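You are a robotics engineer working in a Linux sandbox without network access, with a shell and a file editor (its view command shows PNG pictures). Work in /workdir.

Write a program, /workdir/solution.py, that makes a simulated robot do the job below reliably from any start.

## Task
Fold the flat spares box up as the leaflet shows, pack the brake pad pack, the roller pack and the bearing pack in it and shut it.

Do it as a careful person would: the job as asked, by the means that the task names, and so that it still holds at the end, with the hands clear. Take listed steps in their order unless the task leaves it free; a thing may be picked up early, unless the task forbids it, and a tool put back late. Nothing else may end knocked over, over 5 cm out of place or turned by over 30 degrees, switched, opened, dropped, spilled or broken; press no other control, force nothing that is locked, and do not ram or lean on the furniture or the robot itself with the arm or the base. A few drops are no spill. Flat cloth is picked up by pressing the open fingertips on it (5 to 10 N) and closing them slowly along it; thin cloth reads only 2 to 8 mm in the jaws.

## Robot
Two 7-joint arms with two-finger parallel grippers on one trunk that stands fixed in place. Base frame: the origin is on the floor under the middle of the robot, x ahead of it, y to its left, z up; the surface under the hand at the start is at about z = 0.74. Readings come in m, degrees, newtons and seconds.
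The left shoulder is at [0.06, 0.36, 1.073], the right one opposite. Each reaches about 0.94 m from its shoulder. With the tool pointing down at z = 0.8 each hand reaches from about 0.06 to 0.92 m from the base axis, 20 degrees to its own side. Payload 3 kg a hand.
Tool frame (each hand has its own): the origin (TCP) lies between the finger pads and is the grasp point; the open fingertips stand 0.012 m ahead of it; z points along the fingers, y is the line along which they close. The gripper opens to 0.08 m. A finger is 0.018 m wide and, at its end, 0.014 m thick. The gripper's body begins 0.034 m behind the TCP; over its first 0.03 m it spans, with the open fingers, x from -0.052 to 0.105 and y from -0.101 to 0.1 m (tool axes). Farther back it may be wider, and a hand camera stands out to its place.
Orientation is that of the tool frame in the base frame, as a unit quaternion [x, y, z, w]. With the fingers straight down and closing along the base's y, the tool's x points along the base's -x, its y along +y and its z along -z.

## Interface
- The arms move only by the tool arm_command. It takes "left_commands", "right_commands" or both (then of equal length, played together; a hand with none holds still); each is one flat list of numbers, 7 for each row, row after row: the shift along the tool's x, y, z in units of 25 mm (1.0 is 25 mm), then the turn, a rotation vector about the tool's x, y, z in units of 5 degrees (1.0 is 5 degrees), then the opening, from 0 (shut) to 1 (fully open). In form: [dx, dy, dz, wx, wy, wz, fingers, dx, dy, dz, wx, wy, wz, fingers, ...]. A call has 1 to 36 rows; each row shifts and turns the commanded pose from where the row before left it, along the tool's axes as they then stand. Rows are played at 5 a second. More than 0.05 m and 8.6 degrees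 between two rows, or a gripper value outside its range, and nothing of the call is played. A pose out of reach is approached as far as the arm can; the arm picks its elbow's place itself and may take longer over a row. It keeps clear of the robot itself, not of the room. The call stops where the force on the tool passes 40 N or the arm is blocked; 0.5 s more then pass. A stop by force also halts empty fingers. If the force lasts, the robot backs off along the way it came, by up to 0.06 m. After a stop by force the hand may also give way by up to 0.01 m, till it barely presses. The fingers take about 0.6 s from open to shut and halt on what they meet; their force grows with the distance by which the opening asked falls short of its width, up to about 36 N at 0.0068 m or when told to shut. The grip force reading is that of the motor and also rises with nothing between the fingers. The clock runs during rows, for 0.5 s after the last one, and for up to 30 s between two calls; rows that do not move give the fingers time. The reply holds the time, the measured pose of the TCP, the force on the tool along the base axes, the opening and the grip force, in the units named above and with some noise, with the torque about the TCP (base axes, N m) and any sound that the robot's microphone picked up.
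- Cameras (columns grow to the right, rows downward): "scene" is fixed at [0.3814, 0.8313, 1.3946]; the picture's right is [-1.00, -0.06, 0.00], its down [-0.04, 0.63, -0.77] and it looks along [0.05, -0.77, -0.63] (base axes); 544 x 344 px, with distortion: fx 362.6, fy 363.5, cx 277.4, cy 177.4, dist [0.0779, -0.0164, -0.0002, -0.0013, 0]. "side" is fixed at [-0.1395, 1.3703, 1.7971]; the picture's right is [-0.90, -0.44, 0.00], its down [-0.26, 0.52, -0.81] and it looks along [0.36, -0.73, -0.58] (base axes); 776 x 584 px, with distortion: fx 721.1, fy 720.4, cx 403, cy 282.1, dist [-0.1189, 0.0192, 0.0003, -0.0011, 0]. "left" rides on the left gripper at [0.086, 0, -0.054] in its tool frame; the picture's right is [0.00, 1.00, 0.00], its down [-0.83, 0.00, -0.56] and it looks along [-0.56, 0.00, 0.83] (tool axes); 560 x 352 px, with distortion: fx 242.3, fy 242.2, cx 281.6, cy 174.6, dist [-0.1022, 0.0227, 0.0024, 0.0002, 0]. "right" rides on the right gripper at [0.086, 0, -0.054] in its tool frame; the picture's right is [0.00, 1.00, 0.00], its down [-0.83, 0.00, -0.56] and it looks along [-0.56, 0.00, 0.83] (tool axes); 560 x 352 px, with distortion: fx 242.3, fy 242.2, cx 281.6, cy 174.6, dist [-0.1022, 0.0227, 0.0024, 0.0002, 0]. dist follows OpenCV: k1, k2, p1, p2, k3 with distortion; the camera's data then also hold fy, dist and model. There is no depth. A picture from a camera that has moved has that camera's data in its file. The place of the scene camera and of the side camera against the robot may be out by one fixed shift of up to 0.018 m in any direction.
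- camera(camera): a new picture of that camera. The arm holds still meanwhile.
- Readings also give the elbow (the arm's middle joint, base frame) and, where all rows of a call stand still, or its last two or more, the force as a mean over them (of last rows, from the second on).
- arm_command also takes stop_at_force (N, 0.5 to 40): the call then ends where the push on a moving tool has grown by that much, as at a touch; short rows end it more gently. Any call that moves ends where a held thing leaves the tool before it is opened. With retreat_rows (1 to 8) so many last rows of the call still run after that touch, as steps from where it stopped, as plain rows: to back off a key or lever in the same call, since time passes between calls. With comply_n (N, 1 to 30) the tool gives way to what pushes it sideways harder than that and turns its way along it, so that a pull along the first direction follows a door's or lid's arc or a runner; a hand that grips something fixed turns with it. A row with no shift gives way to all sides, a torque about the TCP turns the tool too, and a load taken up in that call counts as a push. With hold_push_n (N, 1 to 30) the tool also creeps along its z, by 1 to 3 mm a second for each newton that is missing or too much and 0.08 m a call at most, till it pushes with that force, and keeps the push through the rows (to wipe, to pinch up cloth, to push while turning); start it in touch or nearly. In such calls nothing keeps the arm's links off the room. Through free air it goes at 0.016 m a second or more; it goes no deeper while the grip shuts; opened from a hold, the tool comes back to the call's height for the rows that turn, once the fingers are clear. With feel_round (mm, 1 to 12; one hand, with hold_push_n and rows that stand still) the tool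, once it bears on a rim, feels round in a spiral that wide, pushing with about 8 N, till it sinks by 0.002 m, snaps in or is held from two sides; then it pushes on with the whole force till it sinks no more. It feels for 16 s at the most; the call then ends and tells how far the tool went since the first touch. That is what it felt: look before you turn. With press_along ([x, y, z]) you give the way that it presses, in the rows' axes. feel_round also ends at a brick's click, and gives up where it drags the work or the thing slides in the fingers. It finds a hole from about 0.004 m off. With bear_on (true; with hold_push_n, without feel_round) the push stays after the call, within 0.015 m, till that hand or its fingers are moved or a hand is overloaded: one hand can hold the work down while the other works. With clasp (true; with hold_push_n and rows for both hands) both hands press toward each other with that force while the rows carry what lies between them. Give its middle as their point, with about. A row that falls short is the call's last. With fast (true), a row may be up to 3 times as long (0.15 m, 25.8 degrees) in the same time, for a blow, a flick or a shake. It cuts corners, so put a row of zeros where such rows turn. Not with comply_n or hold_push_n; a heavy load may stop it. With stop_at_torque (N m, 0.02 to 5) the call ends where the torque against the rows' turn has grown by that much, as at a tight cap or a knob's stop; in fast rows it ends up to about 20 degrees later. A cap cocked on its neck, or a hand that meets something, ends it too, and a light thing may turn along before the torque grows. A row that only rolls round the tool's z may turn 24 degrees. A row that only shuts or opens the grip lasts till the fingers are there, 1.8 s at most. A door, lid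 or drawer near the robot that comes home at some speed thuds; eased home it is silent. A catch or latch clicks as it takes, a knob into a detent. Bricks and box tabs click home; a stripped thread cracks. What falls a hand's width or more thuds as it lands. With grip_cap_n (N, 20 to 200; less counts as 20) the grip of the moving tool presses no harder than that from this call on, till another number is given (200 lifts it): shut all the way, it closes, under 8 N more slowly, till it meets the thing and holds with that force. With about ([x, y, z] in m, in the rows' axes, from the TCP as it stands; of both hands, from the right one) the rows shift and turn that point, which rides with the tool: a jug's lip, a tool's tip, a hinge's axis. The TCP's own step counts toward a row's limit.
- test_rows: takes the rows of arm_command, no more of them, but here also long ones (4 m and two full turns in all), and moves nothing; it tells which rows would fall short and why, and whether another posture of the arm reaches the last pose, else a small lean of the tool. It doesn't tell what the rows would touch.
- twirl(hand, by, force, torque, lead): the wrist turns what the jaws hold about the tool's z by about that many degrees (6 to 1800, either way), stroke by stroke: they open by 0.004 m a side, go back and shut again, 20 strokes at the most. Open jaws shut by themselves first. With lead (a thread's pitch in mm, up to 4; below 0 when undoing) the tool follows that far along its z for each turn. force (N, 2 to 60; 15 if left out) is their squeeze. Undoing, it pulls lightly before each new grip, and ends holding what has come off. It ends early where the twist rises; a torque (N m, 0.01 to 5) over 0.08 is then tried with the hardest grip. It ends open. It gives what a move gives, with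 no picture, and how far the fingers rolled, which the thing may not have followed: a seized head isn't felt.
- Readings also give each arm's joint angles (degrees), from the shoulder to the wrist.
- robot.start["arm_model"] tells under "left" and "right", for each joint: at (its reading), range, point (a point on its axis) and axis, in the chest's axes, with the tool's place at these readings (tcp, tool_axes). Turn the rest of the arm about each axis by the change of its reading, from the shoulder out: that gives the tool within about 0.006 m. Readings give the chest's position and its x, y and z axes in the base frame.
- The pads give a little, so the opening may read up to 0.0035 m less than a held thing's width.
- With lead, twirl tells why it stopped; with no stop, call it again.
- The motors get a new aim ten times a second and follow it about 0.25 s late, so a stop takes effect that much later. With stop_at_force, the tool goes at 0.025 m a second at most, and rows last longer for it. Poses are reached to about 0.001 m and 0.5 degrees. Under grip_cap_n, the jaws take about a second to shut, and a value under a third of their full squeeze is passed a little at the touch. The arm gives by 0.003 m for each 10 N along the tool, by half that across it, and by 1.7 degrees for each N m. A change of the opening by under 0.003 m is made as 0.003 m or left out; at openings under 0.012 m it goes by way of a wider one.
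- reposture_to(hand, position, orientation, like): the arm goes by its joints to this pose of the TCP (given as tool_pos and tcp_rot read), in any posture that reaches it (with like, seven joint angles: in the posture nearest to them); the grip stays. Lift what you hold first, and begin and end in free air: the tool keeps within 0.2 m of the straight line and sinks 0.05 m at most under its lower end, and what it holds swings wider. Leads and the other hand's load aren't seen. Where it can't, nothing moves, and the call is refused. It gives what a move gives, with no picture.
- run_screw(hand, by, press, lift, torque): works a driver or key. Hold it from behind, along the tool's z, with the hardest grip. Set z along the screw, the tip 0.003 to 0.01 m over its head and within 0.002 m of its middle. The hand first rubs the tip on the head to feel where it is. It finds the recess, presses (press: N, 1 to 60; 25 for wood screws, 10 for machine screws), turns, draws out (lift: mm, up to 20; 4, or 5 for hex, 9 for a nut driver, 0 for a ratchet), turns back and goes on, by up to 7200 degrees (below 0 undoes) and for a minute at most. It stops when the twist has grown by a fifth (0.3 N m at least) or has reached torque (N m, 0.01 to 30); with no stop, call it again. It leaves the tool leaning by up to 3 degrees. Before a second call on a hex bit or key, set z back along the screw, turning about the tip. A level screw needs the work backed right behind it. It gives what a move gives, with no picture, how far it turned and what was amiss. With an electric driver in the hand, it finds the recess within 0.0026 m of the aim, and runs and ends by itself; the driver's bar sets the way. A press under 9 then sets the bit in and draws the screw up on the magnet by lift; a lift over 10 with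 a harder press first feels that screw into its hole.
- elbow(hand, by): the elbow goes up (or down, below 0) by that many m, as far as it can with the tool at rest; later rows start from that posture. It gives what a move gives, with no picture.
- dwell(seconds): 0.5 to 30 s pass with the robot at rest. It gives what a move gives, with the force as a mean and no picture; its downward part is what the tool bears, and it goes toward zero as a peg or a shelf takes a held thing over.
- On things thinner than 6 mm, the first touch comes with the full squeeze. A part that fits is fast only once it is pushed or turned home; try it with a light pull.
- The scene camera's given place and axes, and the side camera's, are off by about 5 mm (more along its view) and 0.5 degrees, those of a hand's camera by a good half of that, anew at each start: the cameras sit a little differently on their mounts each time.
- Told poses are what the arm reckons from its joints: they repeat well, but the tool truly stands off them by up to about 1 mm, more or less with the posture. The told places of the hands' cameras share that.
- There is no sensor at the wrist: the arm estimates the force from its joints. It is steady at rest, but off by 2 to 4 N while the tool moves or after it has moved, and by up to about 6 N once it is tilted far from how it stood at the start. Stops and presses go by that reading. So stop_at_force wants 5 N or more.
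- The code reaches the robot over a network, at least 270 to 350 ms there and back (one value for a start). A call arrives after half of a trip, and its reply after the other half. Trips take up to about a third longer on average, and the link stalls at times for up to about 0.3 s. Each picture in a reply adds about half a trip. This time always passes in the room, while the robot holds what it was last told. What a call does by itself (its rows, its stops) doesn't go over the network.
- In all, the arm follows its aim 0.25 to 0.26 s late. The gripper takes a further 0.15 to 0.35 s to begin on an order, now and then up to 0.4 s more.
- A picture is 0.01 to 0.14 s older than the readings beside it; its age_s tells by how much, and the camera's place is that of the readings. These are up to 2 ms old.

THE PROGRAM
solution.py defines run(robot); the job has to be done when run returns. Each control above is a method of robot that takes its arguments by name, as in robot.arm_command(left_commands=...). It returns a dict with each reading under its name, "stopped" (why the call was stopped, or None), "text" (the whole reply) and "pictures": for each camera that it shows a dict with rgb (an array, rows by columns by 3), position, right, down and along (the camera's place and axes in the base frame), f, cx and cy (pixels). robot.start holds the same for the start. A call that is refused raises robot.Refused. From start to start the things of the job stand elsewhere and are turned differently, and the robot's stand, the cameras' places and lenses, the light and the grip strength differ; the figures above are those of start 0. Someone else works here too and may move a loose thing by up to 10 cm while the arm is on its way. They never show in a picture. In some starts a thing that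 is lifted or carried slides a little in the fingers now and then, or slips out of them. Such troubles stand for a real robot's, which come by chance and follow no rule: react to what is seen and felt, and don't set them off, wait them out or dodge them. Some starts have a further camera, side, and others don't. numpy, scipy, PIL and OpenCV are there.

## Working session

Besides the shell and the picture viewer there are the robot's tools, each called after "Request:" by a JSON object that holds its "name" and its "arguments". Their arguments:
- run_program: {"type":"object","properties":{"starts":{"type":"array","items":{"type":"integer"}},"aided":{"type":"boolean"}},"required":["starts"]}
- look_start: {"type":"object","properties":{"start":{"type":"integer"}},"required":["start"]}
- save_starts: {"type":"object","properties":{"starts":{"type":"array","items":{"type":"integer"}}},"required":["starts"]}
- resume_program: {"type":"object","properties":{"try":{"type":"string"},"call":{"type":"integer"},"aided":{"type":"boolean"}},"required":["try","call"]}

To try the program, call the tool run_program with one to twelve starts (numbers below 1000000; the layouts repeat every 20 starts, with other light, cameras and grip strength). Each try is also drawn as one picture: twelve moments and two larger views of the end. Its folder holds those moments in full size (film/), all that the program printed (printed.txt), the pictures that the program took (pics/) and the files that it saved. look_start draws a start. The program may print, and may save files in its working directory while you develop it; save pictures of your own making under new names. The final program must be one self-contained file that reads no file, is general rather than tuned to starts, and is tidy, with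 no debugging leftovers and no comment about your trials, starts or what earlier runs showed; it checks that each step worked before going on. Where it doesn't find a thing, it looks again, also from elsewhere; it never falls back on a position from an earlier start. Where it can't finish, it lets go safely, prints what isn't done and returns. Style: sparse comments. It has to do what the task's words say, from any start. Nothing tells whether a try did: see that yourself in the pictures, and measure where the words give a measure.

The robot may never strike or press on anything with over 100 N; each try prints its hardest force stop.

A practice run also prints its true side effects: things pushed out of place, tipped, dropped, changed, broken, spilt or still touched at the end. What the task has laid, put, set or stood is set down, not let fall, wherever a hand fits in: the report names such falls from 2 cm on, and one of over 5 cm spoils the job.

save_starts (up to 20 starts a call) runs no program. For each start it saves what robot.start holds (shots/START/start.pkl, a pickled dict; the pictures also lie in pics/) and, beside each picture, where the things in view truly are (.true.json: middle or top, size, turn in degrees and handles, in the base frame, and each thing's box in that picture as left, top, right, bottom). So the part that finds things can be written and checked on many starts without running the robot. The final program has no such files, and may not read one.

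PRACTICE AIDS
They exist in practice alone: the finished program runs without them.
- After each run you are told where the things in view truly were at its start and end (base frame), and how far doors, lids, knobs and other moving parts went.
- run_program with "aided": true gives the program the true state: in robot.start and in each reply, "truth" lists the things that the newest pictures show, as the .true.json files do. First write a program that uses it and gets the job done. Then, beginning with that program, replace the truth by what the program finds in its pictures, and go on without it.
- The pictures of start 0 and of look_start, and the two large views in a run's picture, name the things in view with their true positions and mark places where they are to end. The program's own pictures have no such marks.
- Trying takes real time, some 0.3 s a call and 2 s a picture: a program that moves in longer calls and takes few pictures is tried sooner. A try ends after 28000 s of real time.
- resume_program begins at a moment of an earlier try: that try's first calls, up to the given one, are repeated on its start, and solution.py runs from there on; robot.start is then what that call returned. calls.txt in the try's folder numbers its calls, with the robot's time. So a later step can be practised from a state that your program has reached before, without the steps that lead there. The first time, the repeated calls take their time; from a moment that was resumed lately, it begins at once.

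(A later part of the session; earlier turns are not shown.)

```bash
cd /workdir; cat src/c_steps.py
```

```text
# ---------------------------------------------------------------- looking and trying again

OVERHEAD = att(180, -30)
ELBOW = {'left': 60, 'right': 38}
LAID = {'back wall': 0, 'base': (4, 60)}
STANDING = {'base': 0, 'back wall': (0, 60)}


class Job(Rig):
    """The robot, and what it knows of the table, the box and the packs."""

    def __init__(self, robot):
        super().__init__(robot)
        self.mounts, self.table, self.box, self.packs = Mounts(), None, None, {}
        self.bench, self.load = None, None

    def views(self, hands=HANDS, pictures=None):
        tools = {h: (rigid(self.tcp(h)[1], self.tcp(h)[0] - TABLE * Z), self.gap(h)) for h in HANDS}
        return [View((pictures or self.robot.camera(camera=h)['pictures'])[h], h, tools, self.mounts[h]) for h in hands]

    def look(self, *guesses, hands=HANDS):
        """Finds the box anew and works in its frame; each guess names the folds that may have changed."""
        views = self.views(hands)

        def best(box, reach):
            return max((fit(box, views, self.mounts, guess, reach) for guess in guesses or [{}]),
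                       key=lambda found: 2 * found.matched.sum() - found.in_sight.sum())

        box = best(self.box, 10)
        if not box.sure():
            log('UNSURE', box.state, box.matched.sum(), box.in_sight.sum(), box.doubt[:4]) #dbg
            box = best(find_box(views, box, 30) or self.box, 24)
        if not box.sure():
            log('LOST', box.state, box.matched.sum(), box.in_sight.sum(), box.doubt[:4]) #dbg
            raise Trouble('the box is not seen where it should be')
        self.box = box
        self.set_frame(*box.place())
        return views

    def calibrate(self, views):
        """The flat blank shows how the hands' cameras sit on their mounts."""
        self.mounts = self.box.refine(views, self.mounts, np.r_[10, 10, 0.3, 3, np.full(len(NAMES), 0.3)])
        self.set_frame(*self.box.place())

    def is_at(self, place, within=15):
        return np.linalg.norm((self.box.place() - place) * [1, 1, 3]) < within

    def rise(self, z, hands=HANDS):
        low = {h: self.tip(h)[0] for h in hands if self.aim(h)[0][2] < z - 1}
        self.pressing -= set(low)
        if low:
            self.move(**{h: [way(p + 12 * Z), way([*p[:2], z])] for h, p in low.items()})

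    def ready(self, **poses):
        """Brings the hands to these poses in free air and swings the elbows out, away from awkward postures."""
        self.move(**{hand: [pose] for hand, pose in poses.items()})
        for hand in poses:
            for _ in range(5):
                joints = self.reply[hand + '_joint angles']
                now = swivel(hand, joints)
                if abs(ELBOW[hand] - now) < 14:
                    break
                if not self.posture(hand, *self.aim(hand), np.clip(ELBOW[hand], now - 22, now + 22), [joints]):
                    break

    def back_off(self):
        """Lets go of the box and lifts both hands."""
        for hand in sorted(HANDS, key=lambda h: h in self.pressing):
            try:
                if 4 < self.gap(hand) < 45 and not (self.load and hand == 'right'):
                    self.go(hand, way(gap=max(46, self.gap(hand) + 15)), *[STILL] * 4)
                self.rise(170, [hand])
            except Trouble as trouble:
                print(f'The {hand} hand does not come free: {trouble}')

    def insist(self, what, step, *args, tries=4):
        """Repeats a step till it finds its work done."""
        for _ in range(tries):
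            try:
                if step(self, *args):
                    return
                print(f'Not done yet: {what}.')
            except Trouble as trouble:
                print(f'Not done yet: {what} ({trouble}).')
            self.back_off()
        raise Unfinished(what)


def survey(job):
    """Finds the blank, the table and the packs."""
    views = job.views(pictures=job.robot.start['pictures'])
    job.set_frame()
    for x, y in ((480, 0), (400, 100), (540, -100)):
        job.ready(left=way([x, y + 250, 290], OVERHEAD, 80), right=way([x, y - 220, 290], OVERHEAD, 80))
        views += job.views()
        job.box = find_box(views, Box(450, 150, 0), 60)
        if job.box:
            break
    else:
        return False
    job.set_frame(*job.box.place())
    job.ready(left=way([20, 150, 220], att(90)), right=way([0, -150, 220], att(-90)))
    views += job.look()
    job.calibrate(views)
    job.table = Table(views, job.box)
    job.bench = Bench(job.table)
    for name in PACKS:
        job.packs[name] = find_pack(name, views, job.table.top) or search_pack(job, name)
    return True


class Bench:
    """Where the box is worked on: flat, laid on its lid, and standing; between the table's edge and the leaflet."""

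    def __init__(self, table):
        def flat(x):
            return np.array([x, np.interp(x, [400, 450], [25, 50]), np.interp(x, [400, 450, 530], [8, 15, 22])])

        def cramped(x):
            camera = flat(x) * [1, 1, 0] + rot(Z, flat(x)[2]) @ [209, 15, 0]
            return (max(0, table.near + 160 - x) ** 2 + 1.2 * max(0, 18 - table.from_leaflet[cells(camera)]) ** 2
                    + 0.01 * (x - 450) ** 2)

        self.table, self.flat = table, flat(min(range(396, 560, 2), key=cramped))
        self.laid = np.array([max(self.flat[0], 412) + 221.5 * sin(25), 185 - 221.5 * cos(25), 25])
        self.standing = np.array([max(480, table.near + 170), 10, 8])

    def route(self, box):
        """The places by which the flat blank gets to its own without touching the leaflet."""
        way_there, places = self.flat - box.place(), []
        for share in np.linspace(0, 1, int((np.hypot(*way_there[:2]) + 3.5 * abs(way_there[2])) / 8) + 2):
            place = box.place() + share * way_there
            spare = self.table.from_leaflet[cells(np.vstack(box.copy(place).outlines()))].min()
            places.append(place - X * np.clip(12 - spare, 0, 4 * len(places)))
        return places

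    def apart(self, box):
        """How far each place on the table is from where the box and the fingers have to go."""
        passing = [outline for place in self.route(box) for outline in box.copy(place).outlines()]
        working = Box(*self.flat).outlines() + [Box(*place).outlines()[0] for place in (self.laid, self.standing)]
        return np.minimum(distance(footprint(passing)) - 12, distance(footprint(working)) - 40)


# ---------------------------------------------------------------- moving packs

GRIP, CARRY = 11, 78
Load = namedtuple('Load', 'pack width az lean')


def reach_over(job, p, R, gap=None):
    """Moves the right hand across the table, round the leaflet's end."""
    here, p = job.aim('right')[0], np.array(p, float)
    beyond = max(here, p, key=lambda q: q[0])
    via = [way([560, beyond[1], max(here[2], p[2])], R, gap)] * bool(min(here[0], p[0]) < 560 < beyond[0])
    job.go('right', *via, way(p, R, gap), step=30)
    if p[2] > 100:
        job.ready(right=STILL)


def see_pack(job, name):
    views, tray = job.views(['right']), footprint(job.box.outlines()[:1])
    return (find_pack(name, views, job.table.top & ~tray, 0, job.box.bodies())
            or find_pack(name, views, tray, CARD, job.box.bodies()))


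def search_pack(job, name):
    job.set_frame()
    job.rise(130, ['right'])
    for p, R in (([470, -200, 290], OVERHEAD), ([480, -60, 250], att(-90)), ([420, -330, 290], OVERHEAD),
                 ([560, -250, 290], att(180)), ([400, -250, 250], att(-20))):
        reach_over(job, p, R)
        pack = see_pack(job, name)
        if pack:
            return pack
    raise Trouble(f'the {name} is nowhere in sight')


def grip_for(job, pack):
    """Azimuth, lean and width of the grip that keeps clearest of the other things and is within the arm's reach."""
    things = distance(footprint([p.corners() for p in job.packs.values() if p.name != pack.name] + job.box.outlines()[:1]))
    options = []
    for quarter in range(4):
        az, width = wrap(pack.yaw + 90 * quarter + 90) - 90, pack.size[1 - quarter % 2]
        for lean in (0, -12, 12, -20, 20):
            R = att(az, lean)
            fingers = pack.at + block((-9, 9), (-width / 2 - 22, width / 2 + 22), (0,)) @ R.T
            hand = pack.at + np.vstack([block((-31, 31), (-102, 102), (-47,)), block((-52, 110), (-20, 20), (-52,))]) @ R.T
            wrist = np.linalg.norm((pack.at - 219 * R[:, 2] - SHOULDER['right'])[:2])
            spare = np.array([2 * things[cells(fingers)].min() - 16, wrist - 298, 100 - abs(az + 100), 55 - width,
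                              (job.table.from_leaflet[cells(hand)] + 0.5 * hand[:, 2]).min() - 20])
            options.append((np.minimum(spare, 0).sum() - 0.5 * abs(lean) - 0.01 * abs(az + 110), az, lean, width))
    return max(options)[1:]


def take_pack(job, name):
    """Comes down on the pack in stages, looking each time, since it may have been moved."""
    job.set_frame()
    job.rise(CARRY, ['right'])
    stages = [130, 55]
    for _ in range(7):
        pack = job.packs[name]
        az, lean, width = grip_for(job, pack)
        reach_over(job, [*pack.at[:2], stages[0]], att(az, lean), min(80, width + 22))
        seen = job.packs[name] = see_pack(job, name) or search_pack(job, name)
        log('  pack', name, seen.at, seen.yaw, seen.size, '%.2f' % seen.score, az, lean) #dbg
        if np.linalg.norm(seen.at - pack.at) > 12 or job.aim('right')[0][2] > 140:
            job.rise(130, ['right'])
            stages = [130, 55]
        elif len(stages) == 1:
            break
        else:
            stages.pop(0)
    else:
        raise Trouble(f'the {name} does not keep its place')
    az, (x, y, z) = az + wrap(seen.yaw - az, 90), seen.at - seen.size * Z / 2
    job.go('right', way([x, y, z + seen.size[2] + 10], att(az, lean)))
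    if job.go('right', way([x, y, z + GRIP]), step=5, options=dict(stop_at_force=14)):
        raise Trouble(f'a finger met something beside the {name}')
    job.go('right', way(gap=0), STILL, options=dict(grip_cap_n=30))
    job.load = Load(seen, width, az, lean)
    check_load(job)
    job.go('right', way([x, y, z + 25]), way([x, y, CARRY]), step=15)
    check_load(job)


def check_load(job):
    pack, width, *_ = job.load
    log('  load', job.gap('right'), job.force('right')) #dbg
    if not width - 6 < job.gap('right') < width + 3:
        job.load = None
        job.go('right', way(gap=min(80, width + 22)), STILL, STILL)
        job.rise(130, ['right'])
        job.packs[pack.name] = see_pack(job, pack.name) or search_pack(job, pack.name)
        raise Trouble(f'the {pack.name} is not in the fingers')


def put_pack(job, x, y, az, floor=0):
    """Sets the held pack down at this place of the table and finds it there."""
    pack, width, _, lean = job.load
    job.set_frame()
    job.rise(CARRY, ['right'])
    reach_over(job, [x, y, CARRY], att(az, lean))
    check_load(job)
    gently = dict(stop_at_force=14)
    if not job.go('right', way([x, y, floor + GRIP + 9]), step=5, options=gently):
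        job.go('right', way([x, y, floor + GRIP - 0.7]), STILL, step=1.5, options=gently)
    log('  put', job.tip('right')[0], job.force('right')) #dbg
    if job.tip('right')[0][2] > floor + GRIP + 30:
        raise Trouble(f'the {pack.name} came down on a wall')
    job.load = None
    job.go('right', way(gap=width + 7), STILL, STILL, way([x, y, 130]))
    job.packs[pack.name] = Pack(pack.name, [x, y, floor + pack.size[2] / 2], az, pack.size)
    job.packs[pack.name] = see_pack(job, pack.name) or search_pack(job, pack.name)


def put_aside(job):
    pack, table = job.load.pack, job.table
    others = distance(footprint([p.corners() for p in job.packs.values() if p.name != pack.name]))
    reach = np.linalg.norm((GRID - SHOULDER['right'])[..., :2], axis=2)
    spare = np.min([job.bench.apart(job.box) - 48, others - 62, table.from_edge - 45, table.from_leaflet - 110,
                    reach - 335, (reach - 335) / 5, 680 - reach, -100 - GRID[..., 1], np.full(reach.shape, 15)], axis=0)
    score = spare - 0.04 * np.linalg.norm(GRID - pack.at, axis=2)
    put_pack(job, *GRID[np.unravel_index(score.argmax(), score.shape)][:2], np.clip(job.load.az, -160, -90))


def in_the_way(job, name):
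    return job.bench.apart(job.box)[cells(job.packs[name].corners())].min() < 0


def clear_away(job, name):
    if in_the_way(job, name) and not job.load:
        job.set_frame()
        job.move(left=[way([420, 300, 260], att(90))], right=[STILL])
        take_pack(job, name)
    if job.load:
        put_aside(job)
    return not in_the_way(job, name)


# Where each pack goes in the tray, and the hand's azimuth.
SLOTS = {'brake pad pack': (27, -24, -90), 'roller pack': (-41, -16, -180), 'bearing pack': (0, 48, -90)}


def is_packed(job, name):
    corners = (job.packs[name].corners() - job.box.state[:3]) @ rot(Z, job.box.state[3])
    return (np.abs(corners - [0, 3, 0]).max(0) < [94, 86, 54]).all()


def pack_in(job, name):
    if job.load:
        put_aside(job)
    if is_packed(job, name):
        return True
    take_pack(job, name)
    if job.load.lean:
        put_aside(job)
        take_pack(job, name)
    (x, y, yaw), (u, v, az) = job.box.place(), SLOTS[name]
    put_pack(job, *(np.array([x, y, 0]) + rot(Z, yaw) @ [u, v, 0])[:2], yaw + az, CARD)
    return is_packed(job, name)
```

```bash
cd /workdir; cat src/d_fold.py
```

```text
# ---------------------------------------------------------------- folding

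def bear_down(job, hand, force, idle, steps=3):
    for _ in range(steps):
        missing = force - (job.force(hand)[2] - idle)
        if missing < 2.5:
            break
        job.go(hand, way(job.aim(hand)[0] - Z * min(3.5, missing / 3.8)), STILL, step=2)


def press(job, hand, x, y, az, lean, gap=60, force=24, height=CARD):
    """Holds the card down with the fingertips; the arm's own give makes the force."""
    z = height + 9 * abs(sin(lean))
    job.go(hand, way([x, y, z + 70], att(az, lean), gap), way([x, y, z + 10]))
    idle = job.force(hand)[2]
    job.go(hand, *[way([x, y, z + dz]) for dz in (6, 3, 1.5, 0, -1.2, *np.linspace(-2, -force / 6, 2))], STILL)
    bear_down(job, hand, force, idle)
    job.pressing.add(hand)
    log('  press', hand, job.lag(hand), job.force(hand), idle) #dbg


def slide_blank(job):
    """Both hands press on the flat blank, far apart, and take it along."""
    job.set_frame(*job.box.place())
    job.rise(130)
    job.ready(left=way([30, 190, 130], att(90, -12), 80), right=way([0, -115, 130], att(-90, 12), 80))
    job.look()
    if not job.is_at(job.bench.flat):
        press(job, 'left', 30, 190, 90, -12, gap=80, force=12)
        press(job, 'right', 0, -115, -90, 12, gap=80, force=12)
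        moves = [(job.axes.T @ ([x, y, TABLE] - job.origin), job.axes.T @ rot(Z, yaw)) for x, y, yaw in job.bench.route(job.box)]
        job.move(**{h: [way(shift + turn @ job.aim(h)[0], turn @ job.aim(h)[1]) for shift, turn in moves] for h in HANDS})
        job.box = job.box.copy(job.bench.route(job.box)[-1])
    job.rise(190)
    job.calibrate(job.look())
    return job.is_at(job.bench.flat, 25)


def toe(p, az, lean):
    """Shut fingers with their camera toward az and the lower edge of their other side at p."""
    R = att(az, lean)
    return way(p + 9 * R[:, 0], R, 0)


def lift_edge(job, hand, hinge, az, length, tops, push, extra):
    """Pushes against the cut edge of a flat panel and lifts it by friction, so that its crease leaves it ajar.

    Gives the table's level as the hand felt it."""
    out = pol(az)

    def at(r, z):
        return toe(hinge + out * r + Z * z, az, -6)

    def arc(angle, r):
        return at(r * cos(angle), level + 1 + r * sin(angle))

    def felt():
        p, R = job.tip(hand)
        p = p - 9 * R[:, 0] - hinge
        return p @ out, p[2]

    job.go(hand, *[at(length - 14, z) for z in (90, 17, 10, 6)])
    job.go(hand, at(length - 14, 0.5), STILL, step=1.4)
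    level = felt()[1] - CARD
    job.go(hand, at(length - 14, 9), at(length + 14, 9), step=12)
    for top in tops:
        z = level + 3
        for r, height in ((13, 2.2), (10, 1), (7, 0.8), (4, 0.8)):
            job.go(hand, at(length + r, z), step=2)
            z += np.clip(level + height - felt()[1], -1.3, 1)
        idle, r = job.force(hand) @ out, length - 2.5
        while True:
            job.go(hand, at(r, z), STILL, step=1.5)
            pushed, give = job.force(hand) @ out - idle, felt()[0] - r
            if give > 7 or (give > 2.6 and pushed > push - 1):
                break
            if r < length - 15:
                raise Trouble('the edge of the card is not felt where it was seen')
            r -= np.clip((push + 1 - pushed) / 3, 1, 2.5)
        hinge = hinge + out * (felt()[0] - length)
        log('  lift', hand, 'lev %.1f z %.1f edge %.1f give %.1f push %.1f' % (level, felt()[1], r + give - length, give, pushed)) #dbg
        job.go(hand, *[arc(a, length - give - extra * min(1, a / 16)) for a in np.arange(0, top + 1, 150 / length)[1:]])
        log('  top r %.1f' % (np.hypot(felt()[0], felt()[1] - level) - length), job.force(hand)) #dbg
        job.go(hand, *[STILL] * 6, *[arc(a, length - 3) for a in np.linspace(top, 5, 8)], arc(5, length + 2),
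               at(length + 14, 7), step=9)
    job.go(hand, at(length + 14, 95))
    return level


def bend(job, hand, hinge, az, length, top, hold, swing):
    """Gets under a panel that stands ajar and pushes it over to top, from where it springs back part of the way."""
    out = pol(az)

    def at(angle, back=0):
        lean = np.interp(angle, [30, 100], [-8, 6])
        normal = out * sin(angle) - Z * cos(angle)
        edge = hinge + Z * CARD / 2 + length * (out * cos(angle) + Z * sin(angle)) + normal * CARD / 2
        along = max(angle, 92.5 - lean)
        p = (edge - 11 * (out * cos(along) + Z * sin(along)) - out * np.interp(angle, [9, 19, 50, 70], [0, 3, 2, 0])
             + normal * (back - np.interp(angle, [50, 70], [0, 1.6])))
        p[2] = max(p[2], hinge[2] + 2)
        return toe(p, az + swing * np.clip((angle - 20) / 40, 0, 1), lean)

    job.go(hand, *[toe(hinge + out * (length + 14) + Z * z, az, -6) for z in (95, 20, 7)])
    job.go(hand, *[at(a) for a in np.linspace(9, top, int(top / 5))], step=8)
    log('  bend', job.lag(hand), job.force(hand)); show(job, 'top') #dbg
    job.wait(hold)
    job.go(hand, *[at(a, 4) for a in np.linspace(top, 70, 6)], way(at(70, 8)[0] + 60 * Z), step=20)


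# The folding hand; a point of the crease and the way to the free edge; the panel's length; how far it is bent over and
# how far it has to stay; where the other hand presses (x, y, azimuth, lean, gap).
Fold = namedtuple('Fold', 'hand hinge az length top enough holder swing hold tops push extra', defaults=(0, 8, (39,), 9, 4))
FOLDS = {
    'far side': Fold('left', (91.5, 15), 0, 53.5, 159, 82, (-45, -10, -170, 17, 60)),
    'near side': Fold('right', (-91.5, -15), 180, 53.5, 159, 82, (38, 10, 0, 15, 60), 15),
    'front wall': Fold('right', (0, -86.5), -90, 112, 90, 30, (0, 165, 90, 10, 76), 0, 4, (17, 45), 7.5, 2),
    'near wing': Fold('right', (-87.5, 235), 180, 45.5, 150, 84, (50, 245, 10, 20, 60), 15),
    'far wing': Fold('left', (87.5, 255), 0, 45.5, 150, 84, (-35, 240, -170, 15, 60)),
    'flap': Fold('left', (0, 303.5), 90, 45, 110, 52, (0, 165, -90, 5, 60)),
}


def above(x, y, az, lean, gap):
    return way([x, y, 125], att(az, lean), gap)


def fold_panel(job, name):
    fold = FOLDS[name]
    hand, hinge = fold.hand, np.array([*fold.hinge, 0.0])
    loose = {name: (-2, min(fold.top, 110)), **{ear: (-50, 10) for ear in NAMES if 'ear' in ear.split() and PANELS[ear][0] == name}}
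    job.rise(100)
    job.ready(**{hand: toe(hinge + pol(fold.az) * fold.length + 120 * Z, fold.az, -6), OTHER[hand]: above(*fold.holder)})
    job.look(loose)
    if job.box[name] >= fold.enough:
        return True
    press(job, OTHER[hand], *fold.holder)
    top = fold.top + 6 * (job.box[name] > fold.top / 3)
    if job.box[name] < 7:
        hinge[2] = lift_edge(job, hand, hinge, fold.az, fold.length, fold.tops, fold.push, fold.extra)
        job.look({name: (-2, 40)}, hands=[hand])
        if job.box[name] < 7:
            return False
    bend(job, hand, hinge, fold.az, fold.length, top, fold.hold, fold.swing)
    job.rise(125, [OTHER[hand]])
    job.look(loose)
    return job.box[name] >= fold.enough


def fold_ear(job, hand, sx, sy, start, top):
    """Swings an ear in with one finger and pinches it toward its side wall with the other behind that."""
    R, z = att(90 * sy), 38
    wall = 91.5 + 46.6 / np.tan(np.radians(min(93, job.box['far side' if sx > 0 else 'near side'])))

    def at(angle, gap=48, back=0):
        r = 42 if angle < 90 else np.interp(angle, [90, 120], [25, 45])
        inward = r * sin(angle) - (CARD / 2 + back) * cos(angle) - (17 if angle < 90 else 0)
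        outward = r * cos(angle) + (CARD / 2 + back) * sin(angle)
        gap = np.interp(angle, [0, 60], [0, gap])
        tilt = rot(Y, -sx * np.interp(angle, [-20, 40], [10, 0]))
        return way([sx * (wall - inward + gap / 2), sy * (92.8 + outward), z], tilt @ R, gap)

    first, last = at(start, back=11), at(85, back=4)
    pinch = at(top, CARD / 2 + 45 * sin(top) - CARD / 2 * cos(top))
    astride = way([sx * (wall - 17), pinch[0][1], z], R, 48)
    job.go(hand, way(first[0] + 50 * Z, *first[1:]), first)
    job.go(hand, *[at(a) for a in np.linspace(start, 120, int((120 - start) / 10) + 1)[1:]], astride, pinch, STILL, STILL, step=9)
    job.wait(6)
    show(job, 'pinched') #dbg
    job.go(hand, astride, STILL, STILL, at(120), at(100, back=3), last, way(last[0] + 60 * Z), step=12)


def fold_ears(job, end):
    hand, sy, top, enough, holder = (('left', 1, 157, 86, (0, -178, -90, 10, 76)) if end == 'back'
                                     else ('right', -1, 138, 66, (0, 165, 90, 10, 76)))
    ears = {f'{side} {end} ear': sx for side, sx in (('near', -1), ('far', 1))[::sy]}
    loose, viewpoint = {ear: (-50, 125) for ear in ears}, way([0, 150 * sy, 130], att(90 * sy), 48)
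    job.rise(100)
    job.ready(**{hand: viewpoint, OTHER[hand]: above(*holder)})
    job.look(loose)
    undone = [ear for ear in ears if job.box[ear] < enough]
    if undone:
        press(job, OTHER[hand], *holder)
        for ear in undone:
            fold_ear(job, hand, ears[ear], sy, min(job.box[ear] - 4, 60), top + 4 * (job.box[ear] > 50))
        job.rise(125, [OTHER[hand]])
        job.go(hand, viewpoint)
        job.look(loose)
    return all(job.box[ear] >= enough for ear in ears)


def roll_over(job):
    """Stands the front wall up and rolls its top and the inner wall over the ears, till the fingers pinch them."""
    R = att(-180)

    def at(y, z, gap):
        """The pad of the finger nearer the lid at y."""
        return way([0, y - gap / 2, z], R, gap)

    def stand(angle, back=0):
        return at(-103.7 - 112 * cos(angle) - 1.4 * sin(angle) - back, 112 * sin(angle) - 1.4 * cos(angle) - 8.6, 60)

    def ray(angle):
        return np.array([sin(angle), cos(angle)])

    def over(angle, gap=None):
        # The finger slides toward the crease, which keeps the wall top high enough for the tabs to clear the base.
        r = np.interp(angle, [50, 80, 90, 105, 180], [43, 52, 44, 47, 41])
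        y, z = [-86.5, 54.7] + 6.7 * ray(min(0.7 * angle, 70)) + r * ray(angle) + 1.4 * ray(angle - 90)
        return at(y - (13.5 if angle < 90 else 0), z, gap or y + 88.3)

    if job.box['wall top'] + job.box['inner wall'] > 65:
        # Already curled: the outer finger stands the wall up, while the inner one passes over the inner wall.
        def astride(y, z, gap):
            return way([0, y + gap / 2 * cos(14), z + gap / 2 * sin(14)], rot(X, 14) @ R, gap)

        outside = -86.5 - 57 * cos(job.box['front wall']) - 16
        job.go('right', astride(outside, 110, 80), astride(outside, 34, 80))
        job.go('right', astride(-100, 36, 80), astride(-84, 42, 80), astride(-84, 42, 48), STILL, STILL, step=6)
        show(job, 'astride') #dbg
        job.go('right', over(112), step=3, turn=3)
    else:
        start = min(job.box['front wall'] + 2, 70)
        first = stand(start, 12)
        job.go('right', way(first[0] + 40 * Z, R, 60), first)
        job.go('right', *[stand(a) for a in np.linspace(start, 88, 8)], *[over(a, 60) for a in (22, 35, 50, 65, 80, 90)], step=8)
        job.go('right', over(100, 60), over(108, 60), over(108), STILL, step=5)
    show(job, 'over') #dbg
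    job.go('right', *[over(a) for a in range(112, 161, 4)], STILL, step=5)
    job.go('right', over(166), STILL, STILL, over(172), STILL, STILL, way([0, -83.4, 16], R, 0), *[STILL] * 4, step=2,
           options=dict(grip_cap_n=200))
    show(job, 'pinched'); log(job.lag('right'), job.force('right'), job.gap('right'), job.heard) #dbg


def press_tabs(job):
    """The palm pushes the inner wall down, while the tilted inner finger keeps its tabs over their slots."""
    (_, middle, _), thick, idle = job.tip('right')[0], job.gap('right'), job.force('right')[2]
    if not 7 < thick < 12:
        raise Trouble('the front wall is not in the fingers')
    R, job.heard = rot(X, -8) @ att(-180), ''
    job.go('right', way([0, middle, 16], gap=13), *[STILL] * 4)
    for nudge in (1.2, 2.2, 0.4, 3, 1.2):
        y = middle + thick / 2 - job.gap('right') / 2 - nudge
        job.go('right', way([0, y, 14], R), way([0, y, 4]), STILL, step=1.4, turn=4)
        bear_down(job, 'right', 32, idle, 5)
        log('  tabs %.1f' % nudge, job.tip('right')[0], job.force('right'), job.gap('right'), job.reply['right_grip_force'], job.heard); show(job, '') #dbg
        if 'click' in job.heard:
            job.wait(3)
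            break
        job.go('right', way([0, y, 14]), step=4)
    job.go('right', way([0, y, 14]), way([0, middle, 18], att(-180), 24), STILL, way(gap=46), STILL, STILL, step=3)
    job.go('right', way([0, middle, 100]))


LOCKED = {'wall top': 83, 'inner wall': 96, 'front wall': 90}
UNLOCKED = {'wall top': 30, 'front wall': (20, 75), 'inner wall': (-35, 95)}


def lock_front(job):
    def locked():
        job.rise(125)
        job.go('right', way([0, -150, 130], att(-90)))
        job.look(LOCKED, UNLOCKED, {'wall top': 0, 'inner wall': 0, 'front wall': (20, 75)})
        return job.box['front wall'] > 82

    if locked():
        return True
    job.ready(left=above(*FOLDS['front wall'].holder))
    press(job, 'left', *FOLDS['front wall'].holder)
    roll_over(job)
    press_tabs(job)
    return locked()


# ---------------------------------------------------------------- the tray and the lid

def on_front_wall(hand, tilt=0, z=25, lift=0, gap=None):
    """The hand astride the front wall while the tray is tipped up about its back crease."""
    hinge, R = np.array([0, 86.5, CARD / 2]), rot(X, -tilt)
    return way(hinge + R @ ([0, -83.2, z] - hinge) + lift * Z, R @ att(0 if hand == 'left' else -180), gap)


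def take_tray(job, hand):
    tilt = job.box['base']
    job.go(hand, on_front_wall(hand, tilt, 100, gap=40), on_front_wall(hand, tilt), way(gap=0), STILL, STILL,
           options=dict(grip_cap_n=200))
    log('  tray grip', job.gap(hand), job.lag(hand)) #dbg
    if not 6 < job.gap(hand) < 14:
        raise Trouble('the front wall is not in the fingers')
    return tilt


def tip_tray(job, hand, start, end):
    job.go(hand, *[on_front_wall(hand, a, lift=1) for a in np.linspace(start, end, int(abs(end - start) / 4) + 2)])


def slide_tray(job, hand, tilt, place):
    job.box = job.box.copy(place)
    job.set_frame(*place)
    job.go(hand, on_front_wall(hand, tilt, lift=1), on_front_wall(hand, tilt), step=12, turn=3)


def leave_tray(job, hand, tilt):
    job.go(hand, way(gap=36), STILL, STILL, on_front_wall(hand, tilt, 100))


def raise_back_wall(job):
    """Tips the tray up till the back wall is square to it, and leaves the box lying on its lid."""
    job.rise(130)
    job.go('right', way([-40, -260, 200], att(-120)))
    job.posture('left', [0, -83.2, 200], att(0), 57)
    job.look(STANDING, LAID)
    tip_tray(job, 'left', take_tray(job, 'left'), 88)
    show(job, '88') #dbg
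    job.wait(3)
    tip_tray(job, 'left', 88, 40)
    slide_tray(job, 'left', 40, job.bench.laid)
    leave_tray(job, 'left', 40)
    job.posture('left', [60, 260, 200], att(10), 60)
    job.posture('right', [-150, 220, 200], att(-170), 30)
    job.look(LAID, STANDING)
    return job.box['base'] > 25 and job.is_at(job.bench.laid, 30)


def stand_tray(job):
    job.rise(200)
    job.move(left=[way([40, 350, 220], att(90))], right=[way([0, -60, 220], att(-120))])
    job.look(LAID, STANDING)
    tilt = take_tray(job, 'right')
    slide_tray(job, 'right', tilt, job.bench.standing)
    tip_tray(job, 'right', tilt, 0)
    leave_tray(job, 'right', 0)
    job.go('right', way([0, -120, 160], att(-90)))
    job.look(STANDING, LAID)
    return job.box['base'] < 4 and job.is_at(job.bench.standing, 30)


def on_lid(angle, back=0, r=None):
    """Shut fingers on the outside of the lid, r from its crease; angle is the lid's against the table."""
    r, lean = r or np.interp(angle, [70, 105], [150, 125]), np.interp(angle, [110, 150], [45, 30])
    wall = min(89, angle - np.interp(angle, [34, 60], [0, 10]))
    crease = np.array([0, 86.5 + 53 * cos(wall), CARD / 2 + 53 * sin(wall)])
    normal = np.array([0, sin(angle), -cos(angle)])
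    p = crease + r * np.array([0, cos(angle), sin(angle)]) + normal * (CARD / 2 + 9 * abs(sin(angle + lean)) + back)
    return way(p, att(90, lean), 0)


def swing_lid(start, end):
    return [on_lid(a) for a in np.linspace(start, end, int(abs(end - start) / 4) + 2)]


def on_flap(lid, flap, back=0):
    """Shut fingers on the outside of the flap; lid and flap are their angles against the table."""
    crease = np.array([0, 86.5 + 164 * cos(lid), 54.5 + 164 * sin(lid)])
    r = min(33, (crease[2] - 69) / -sin(flap))
    normal = np.array([0, sin(flap), -cos(flap)])
    return toe(crease + r * np.array([0, cos(flap), sin(flap)]) + normal * (CARD / 2 + back), -90, 30)


def shut_lid(job):
    def lid():
        return job.box['back wall'] + job.box['lid']

    viewpoint = way([0, -150, 130], att(-90))
    opened, lowered = {'lid': 0, 'back wall': (15, 92)}, {'back wall': 88, 'lid': (0, 96)}
    job.set_frame(*job.box.place())
    job.rise(130, ['right'])
    job.move(left=[way([20, 330, 250], att(90), 80)], right=[viewpoint])
    job.look(opened, lowered)
    start = lid()
    p, R, _ = on_lid(start - 4, r=190) if start < 60 else on_lid(start, 30)
    job.posture('left', p + 60 * Z, R, 60)
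    if start < 112:
        press(job, 'right', 0, -83.4, -90, 8, height=55.5)
        job.wait(4)
    job.go('left', way(p, R, 0))
    job.go('left', on_lid(start - 4), *swing_lid(start, max(start, 112)), step=10)
    show(job, '112') #dbg
    job.rise(75, ['right'])
    job.go('right', viewpoint)
    job.go('left', *swing_lid(max(start, 112), 156), step=10)
    job.look({'back wall': 89, 'lid': (55, 80), 'flap': (40, 100)}, opened, hands=['right'])
    if lid() < 140:
        raise Trouble('the lid has slipped off the fingers')
    flap = 156 + job.box['flap']
    job.go('left', on_lid(156))
    job.go('right', on_flap(156, flap, 25), on_flap(156, flap, 5), *[on_flap(156, a) for a in np.linspace(flap, 266, 10)])
    show(job, '266') #dbg
    angles = np.linspace(156, 169, 6)
    job.move(left=[on_lid(a) for a in angles], right=[on_flap(a, min(272, a + 110)) for a in angles])
    show(job, '169') #dbg
    job.go('right', on_flap(169, 272, 15), viewpoint)
    job.go('left', *swing_lid(169, 182), step=3)
    show(job, '182'); log(job.lag('left'), job.force('left')) #dbg
    job.wait(8)
    job.go('left', *swing_lid(182, 165), way([0, 150, 200], att(90), 80))
    job.wait(5)
    views, tray = job.look({**lowered, 'flap': 90}, lowered, opened), footprint(job.box.outlines()[:1])
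    return lid() > 175 and not any(tray[cells(spot)] for view in views for name in PACKS for spot, _ in sightings(view, name, 20))


# ---------------------------------------------------------------- the job

def work(job):
    job.insist('find the box and the packs', survey)
    for name in PACKS:
        job.insist(f'move the {name} out of the way', clear_away, name)
    job.insist('slide the blank within reach of both hands', slide_blank, tries=6)

    job.posture('left', [150, 40, 200], att(0), 55)
    job.posture('right', [-60, -60, 200], att(-170, 10), 38)
    for name in ('far side', 'near side'):
        job.insist(f'fold up the {name} wall', fold_panel, name)
    job.go('right', way([-60, -150, 130], att(-130)))
    for end in ('back', 'front'):
        job.insist(f'fold in the {end} ears', fold_ears, end)
    job.insist('fold up the front wall', fold_panel, 'front wall')
    job.insist('lock the inner wall', lock_front)
    job.insist('fold up the back wall', raise_back_wall)
    for name in ('near wing', 'far wing'):
        job.insist(f'fold up the {name}', fold_panel, name)
    job.move(left=[way([60, 330, 130], att(45))], right=[way([0, 165, 130], att(-90))])
    job.posture('left', [0, 335, 130], att(90), 58)
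    job.insist('fold up the flap', fold_panel, 'flap')
    job.insist('stand the tray on its base', stand_tray)

    for name in PACKS:
        job.insist(f'pack the {name}', pack_in, name, tries=5)
    job.insist('shut the lid', shut_lid)


def run(robot):
    job = Job(robot)
    try:
        work(job)
        print('The box is folded, packed and shut.')
    except (Unfinished, Trouble) as what:
        print(f'Stopped; not done: {what}, and the steps after it.')
    if job.load:
        try:
            put_aside(job)
        except Trouble as trouble:
            print(f'The pack in the hand could not be set down properly: {trouble}')
    job.back_off()
```

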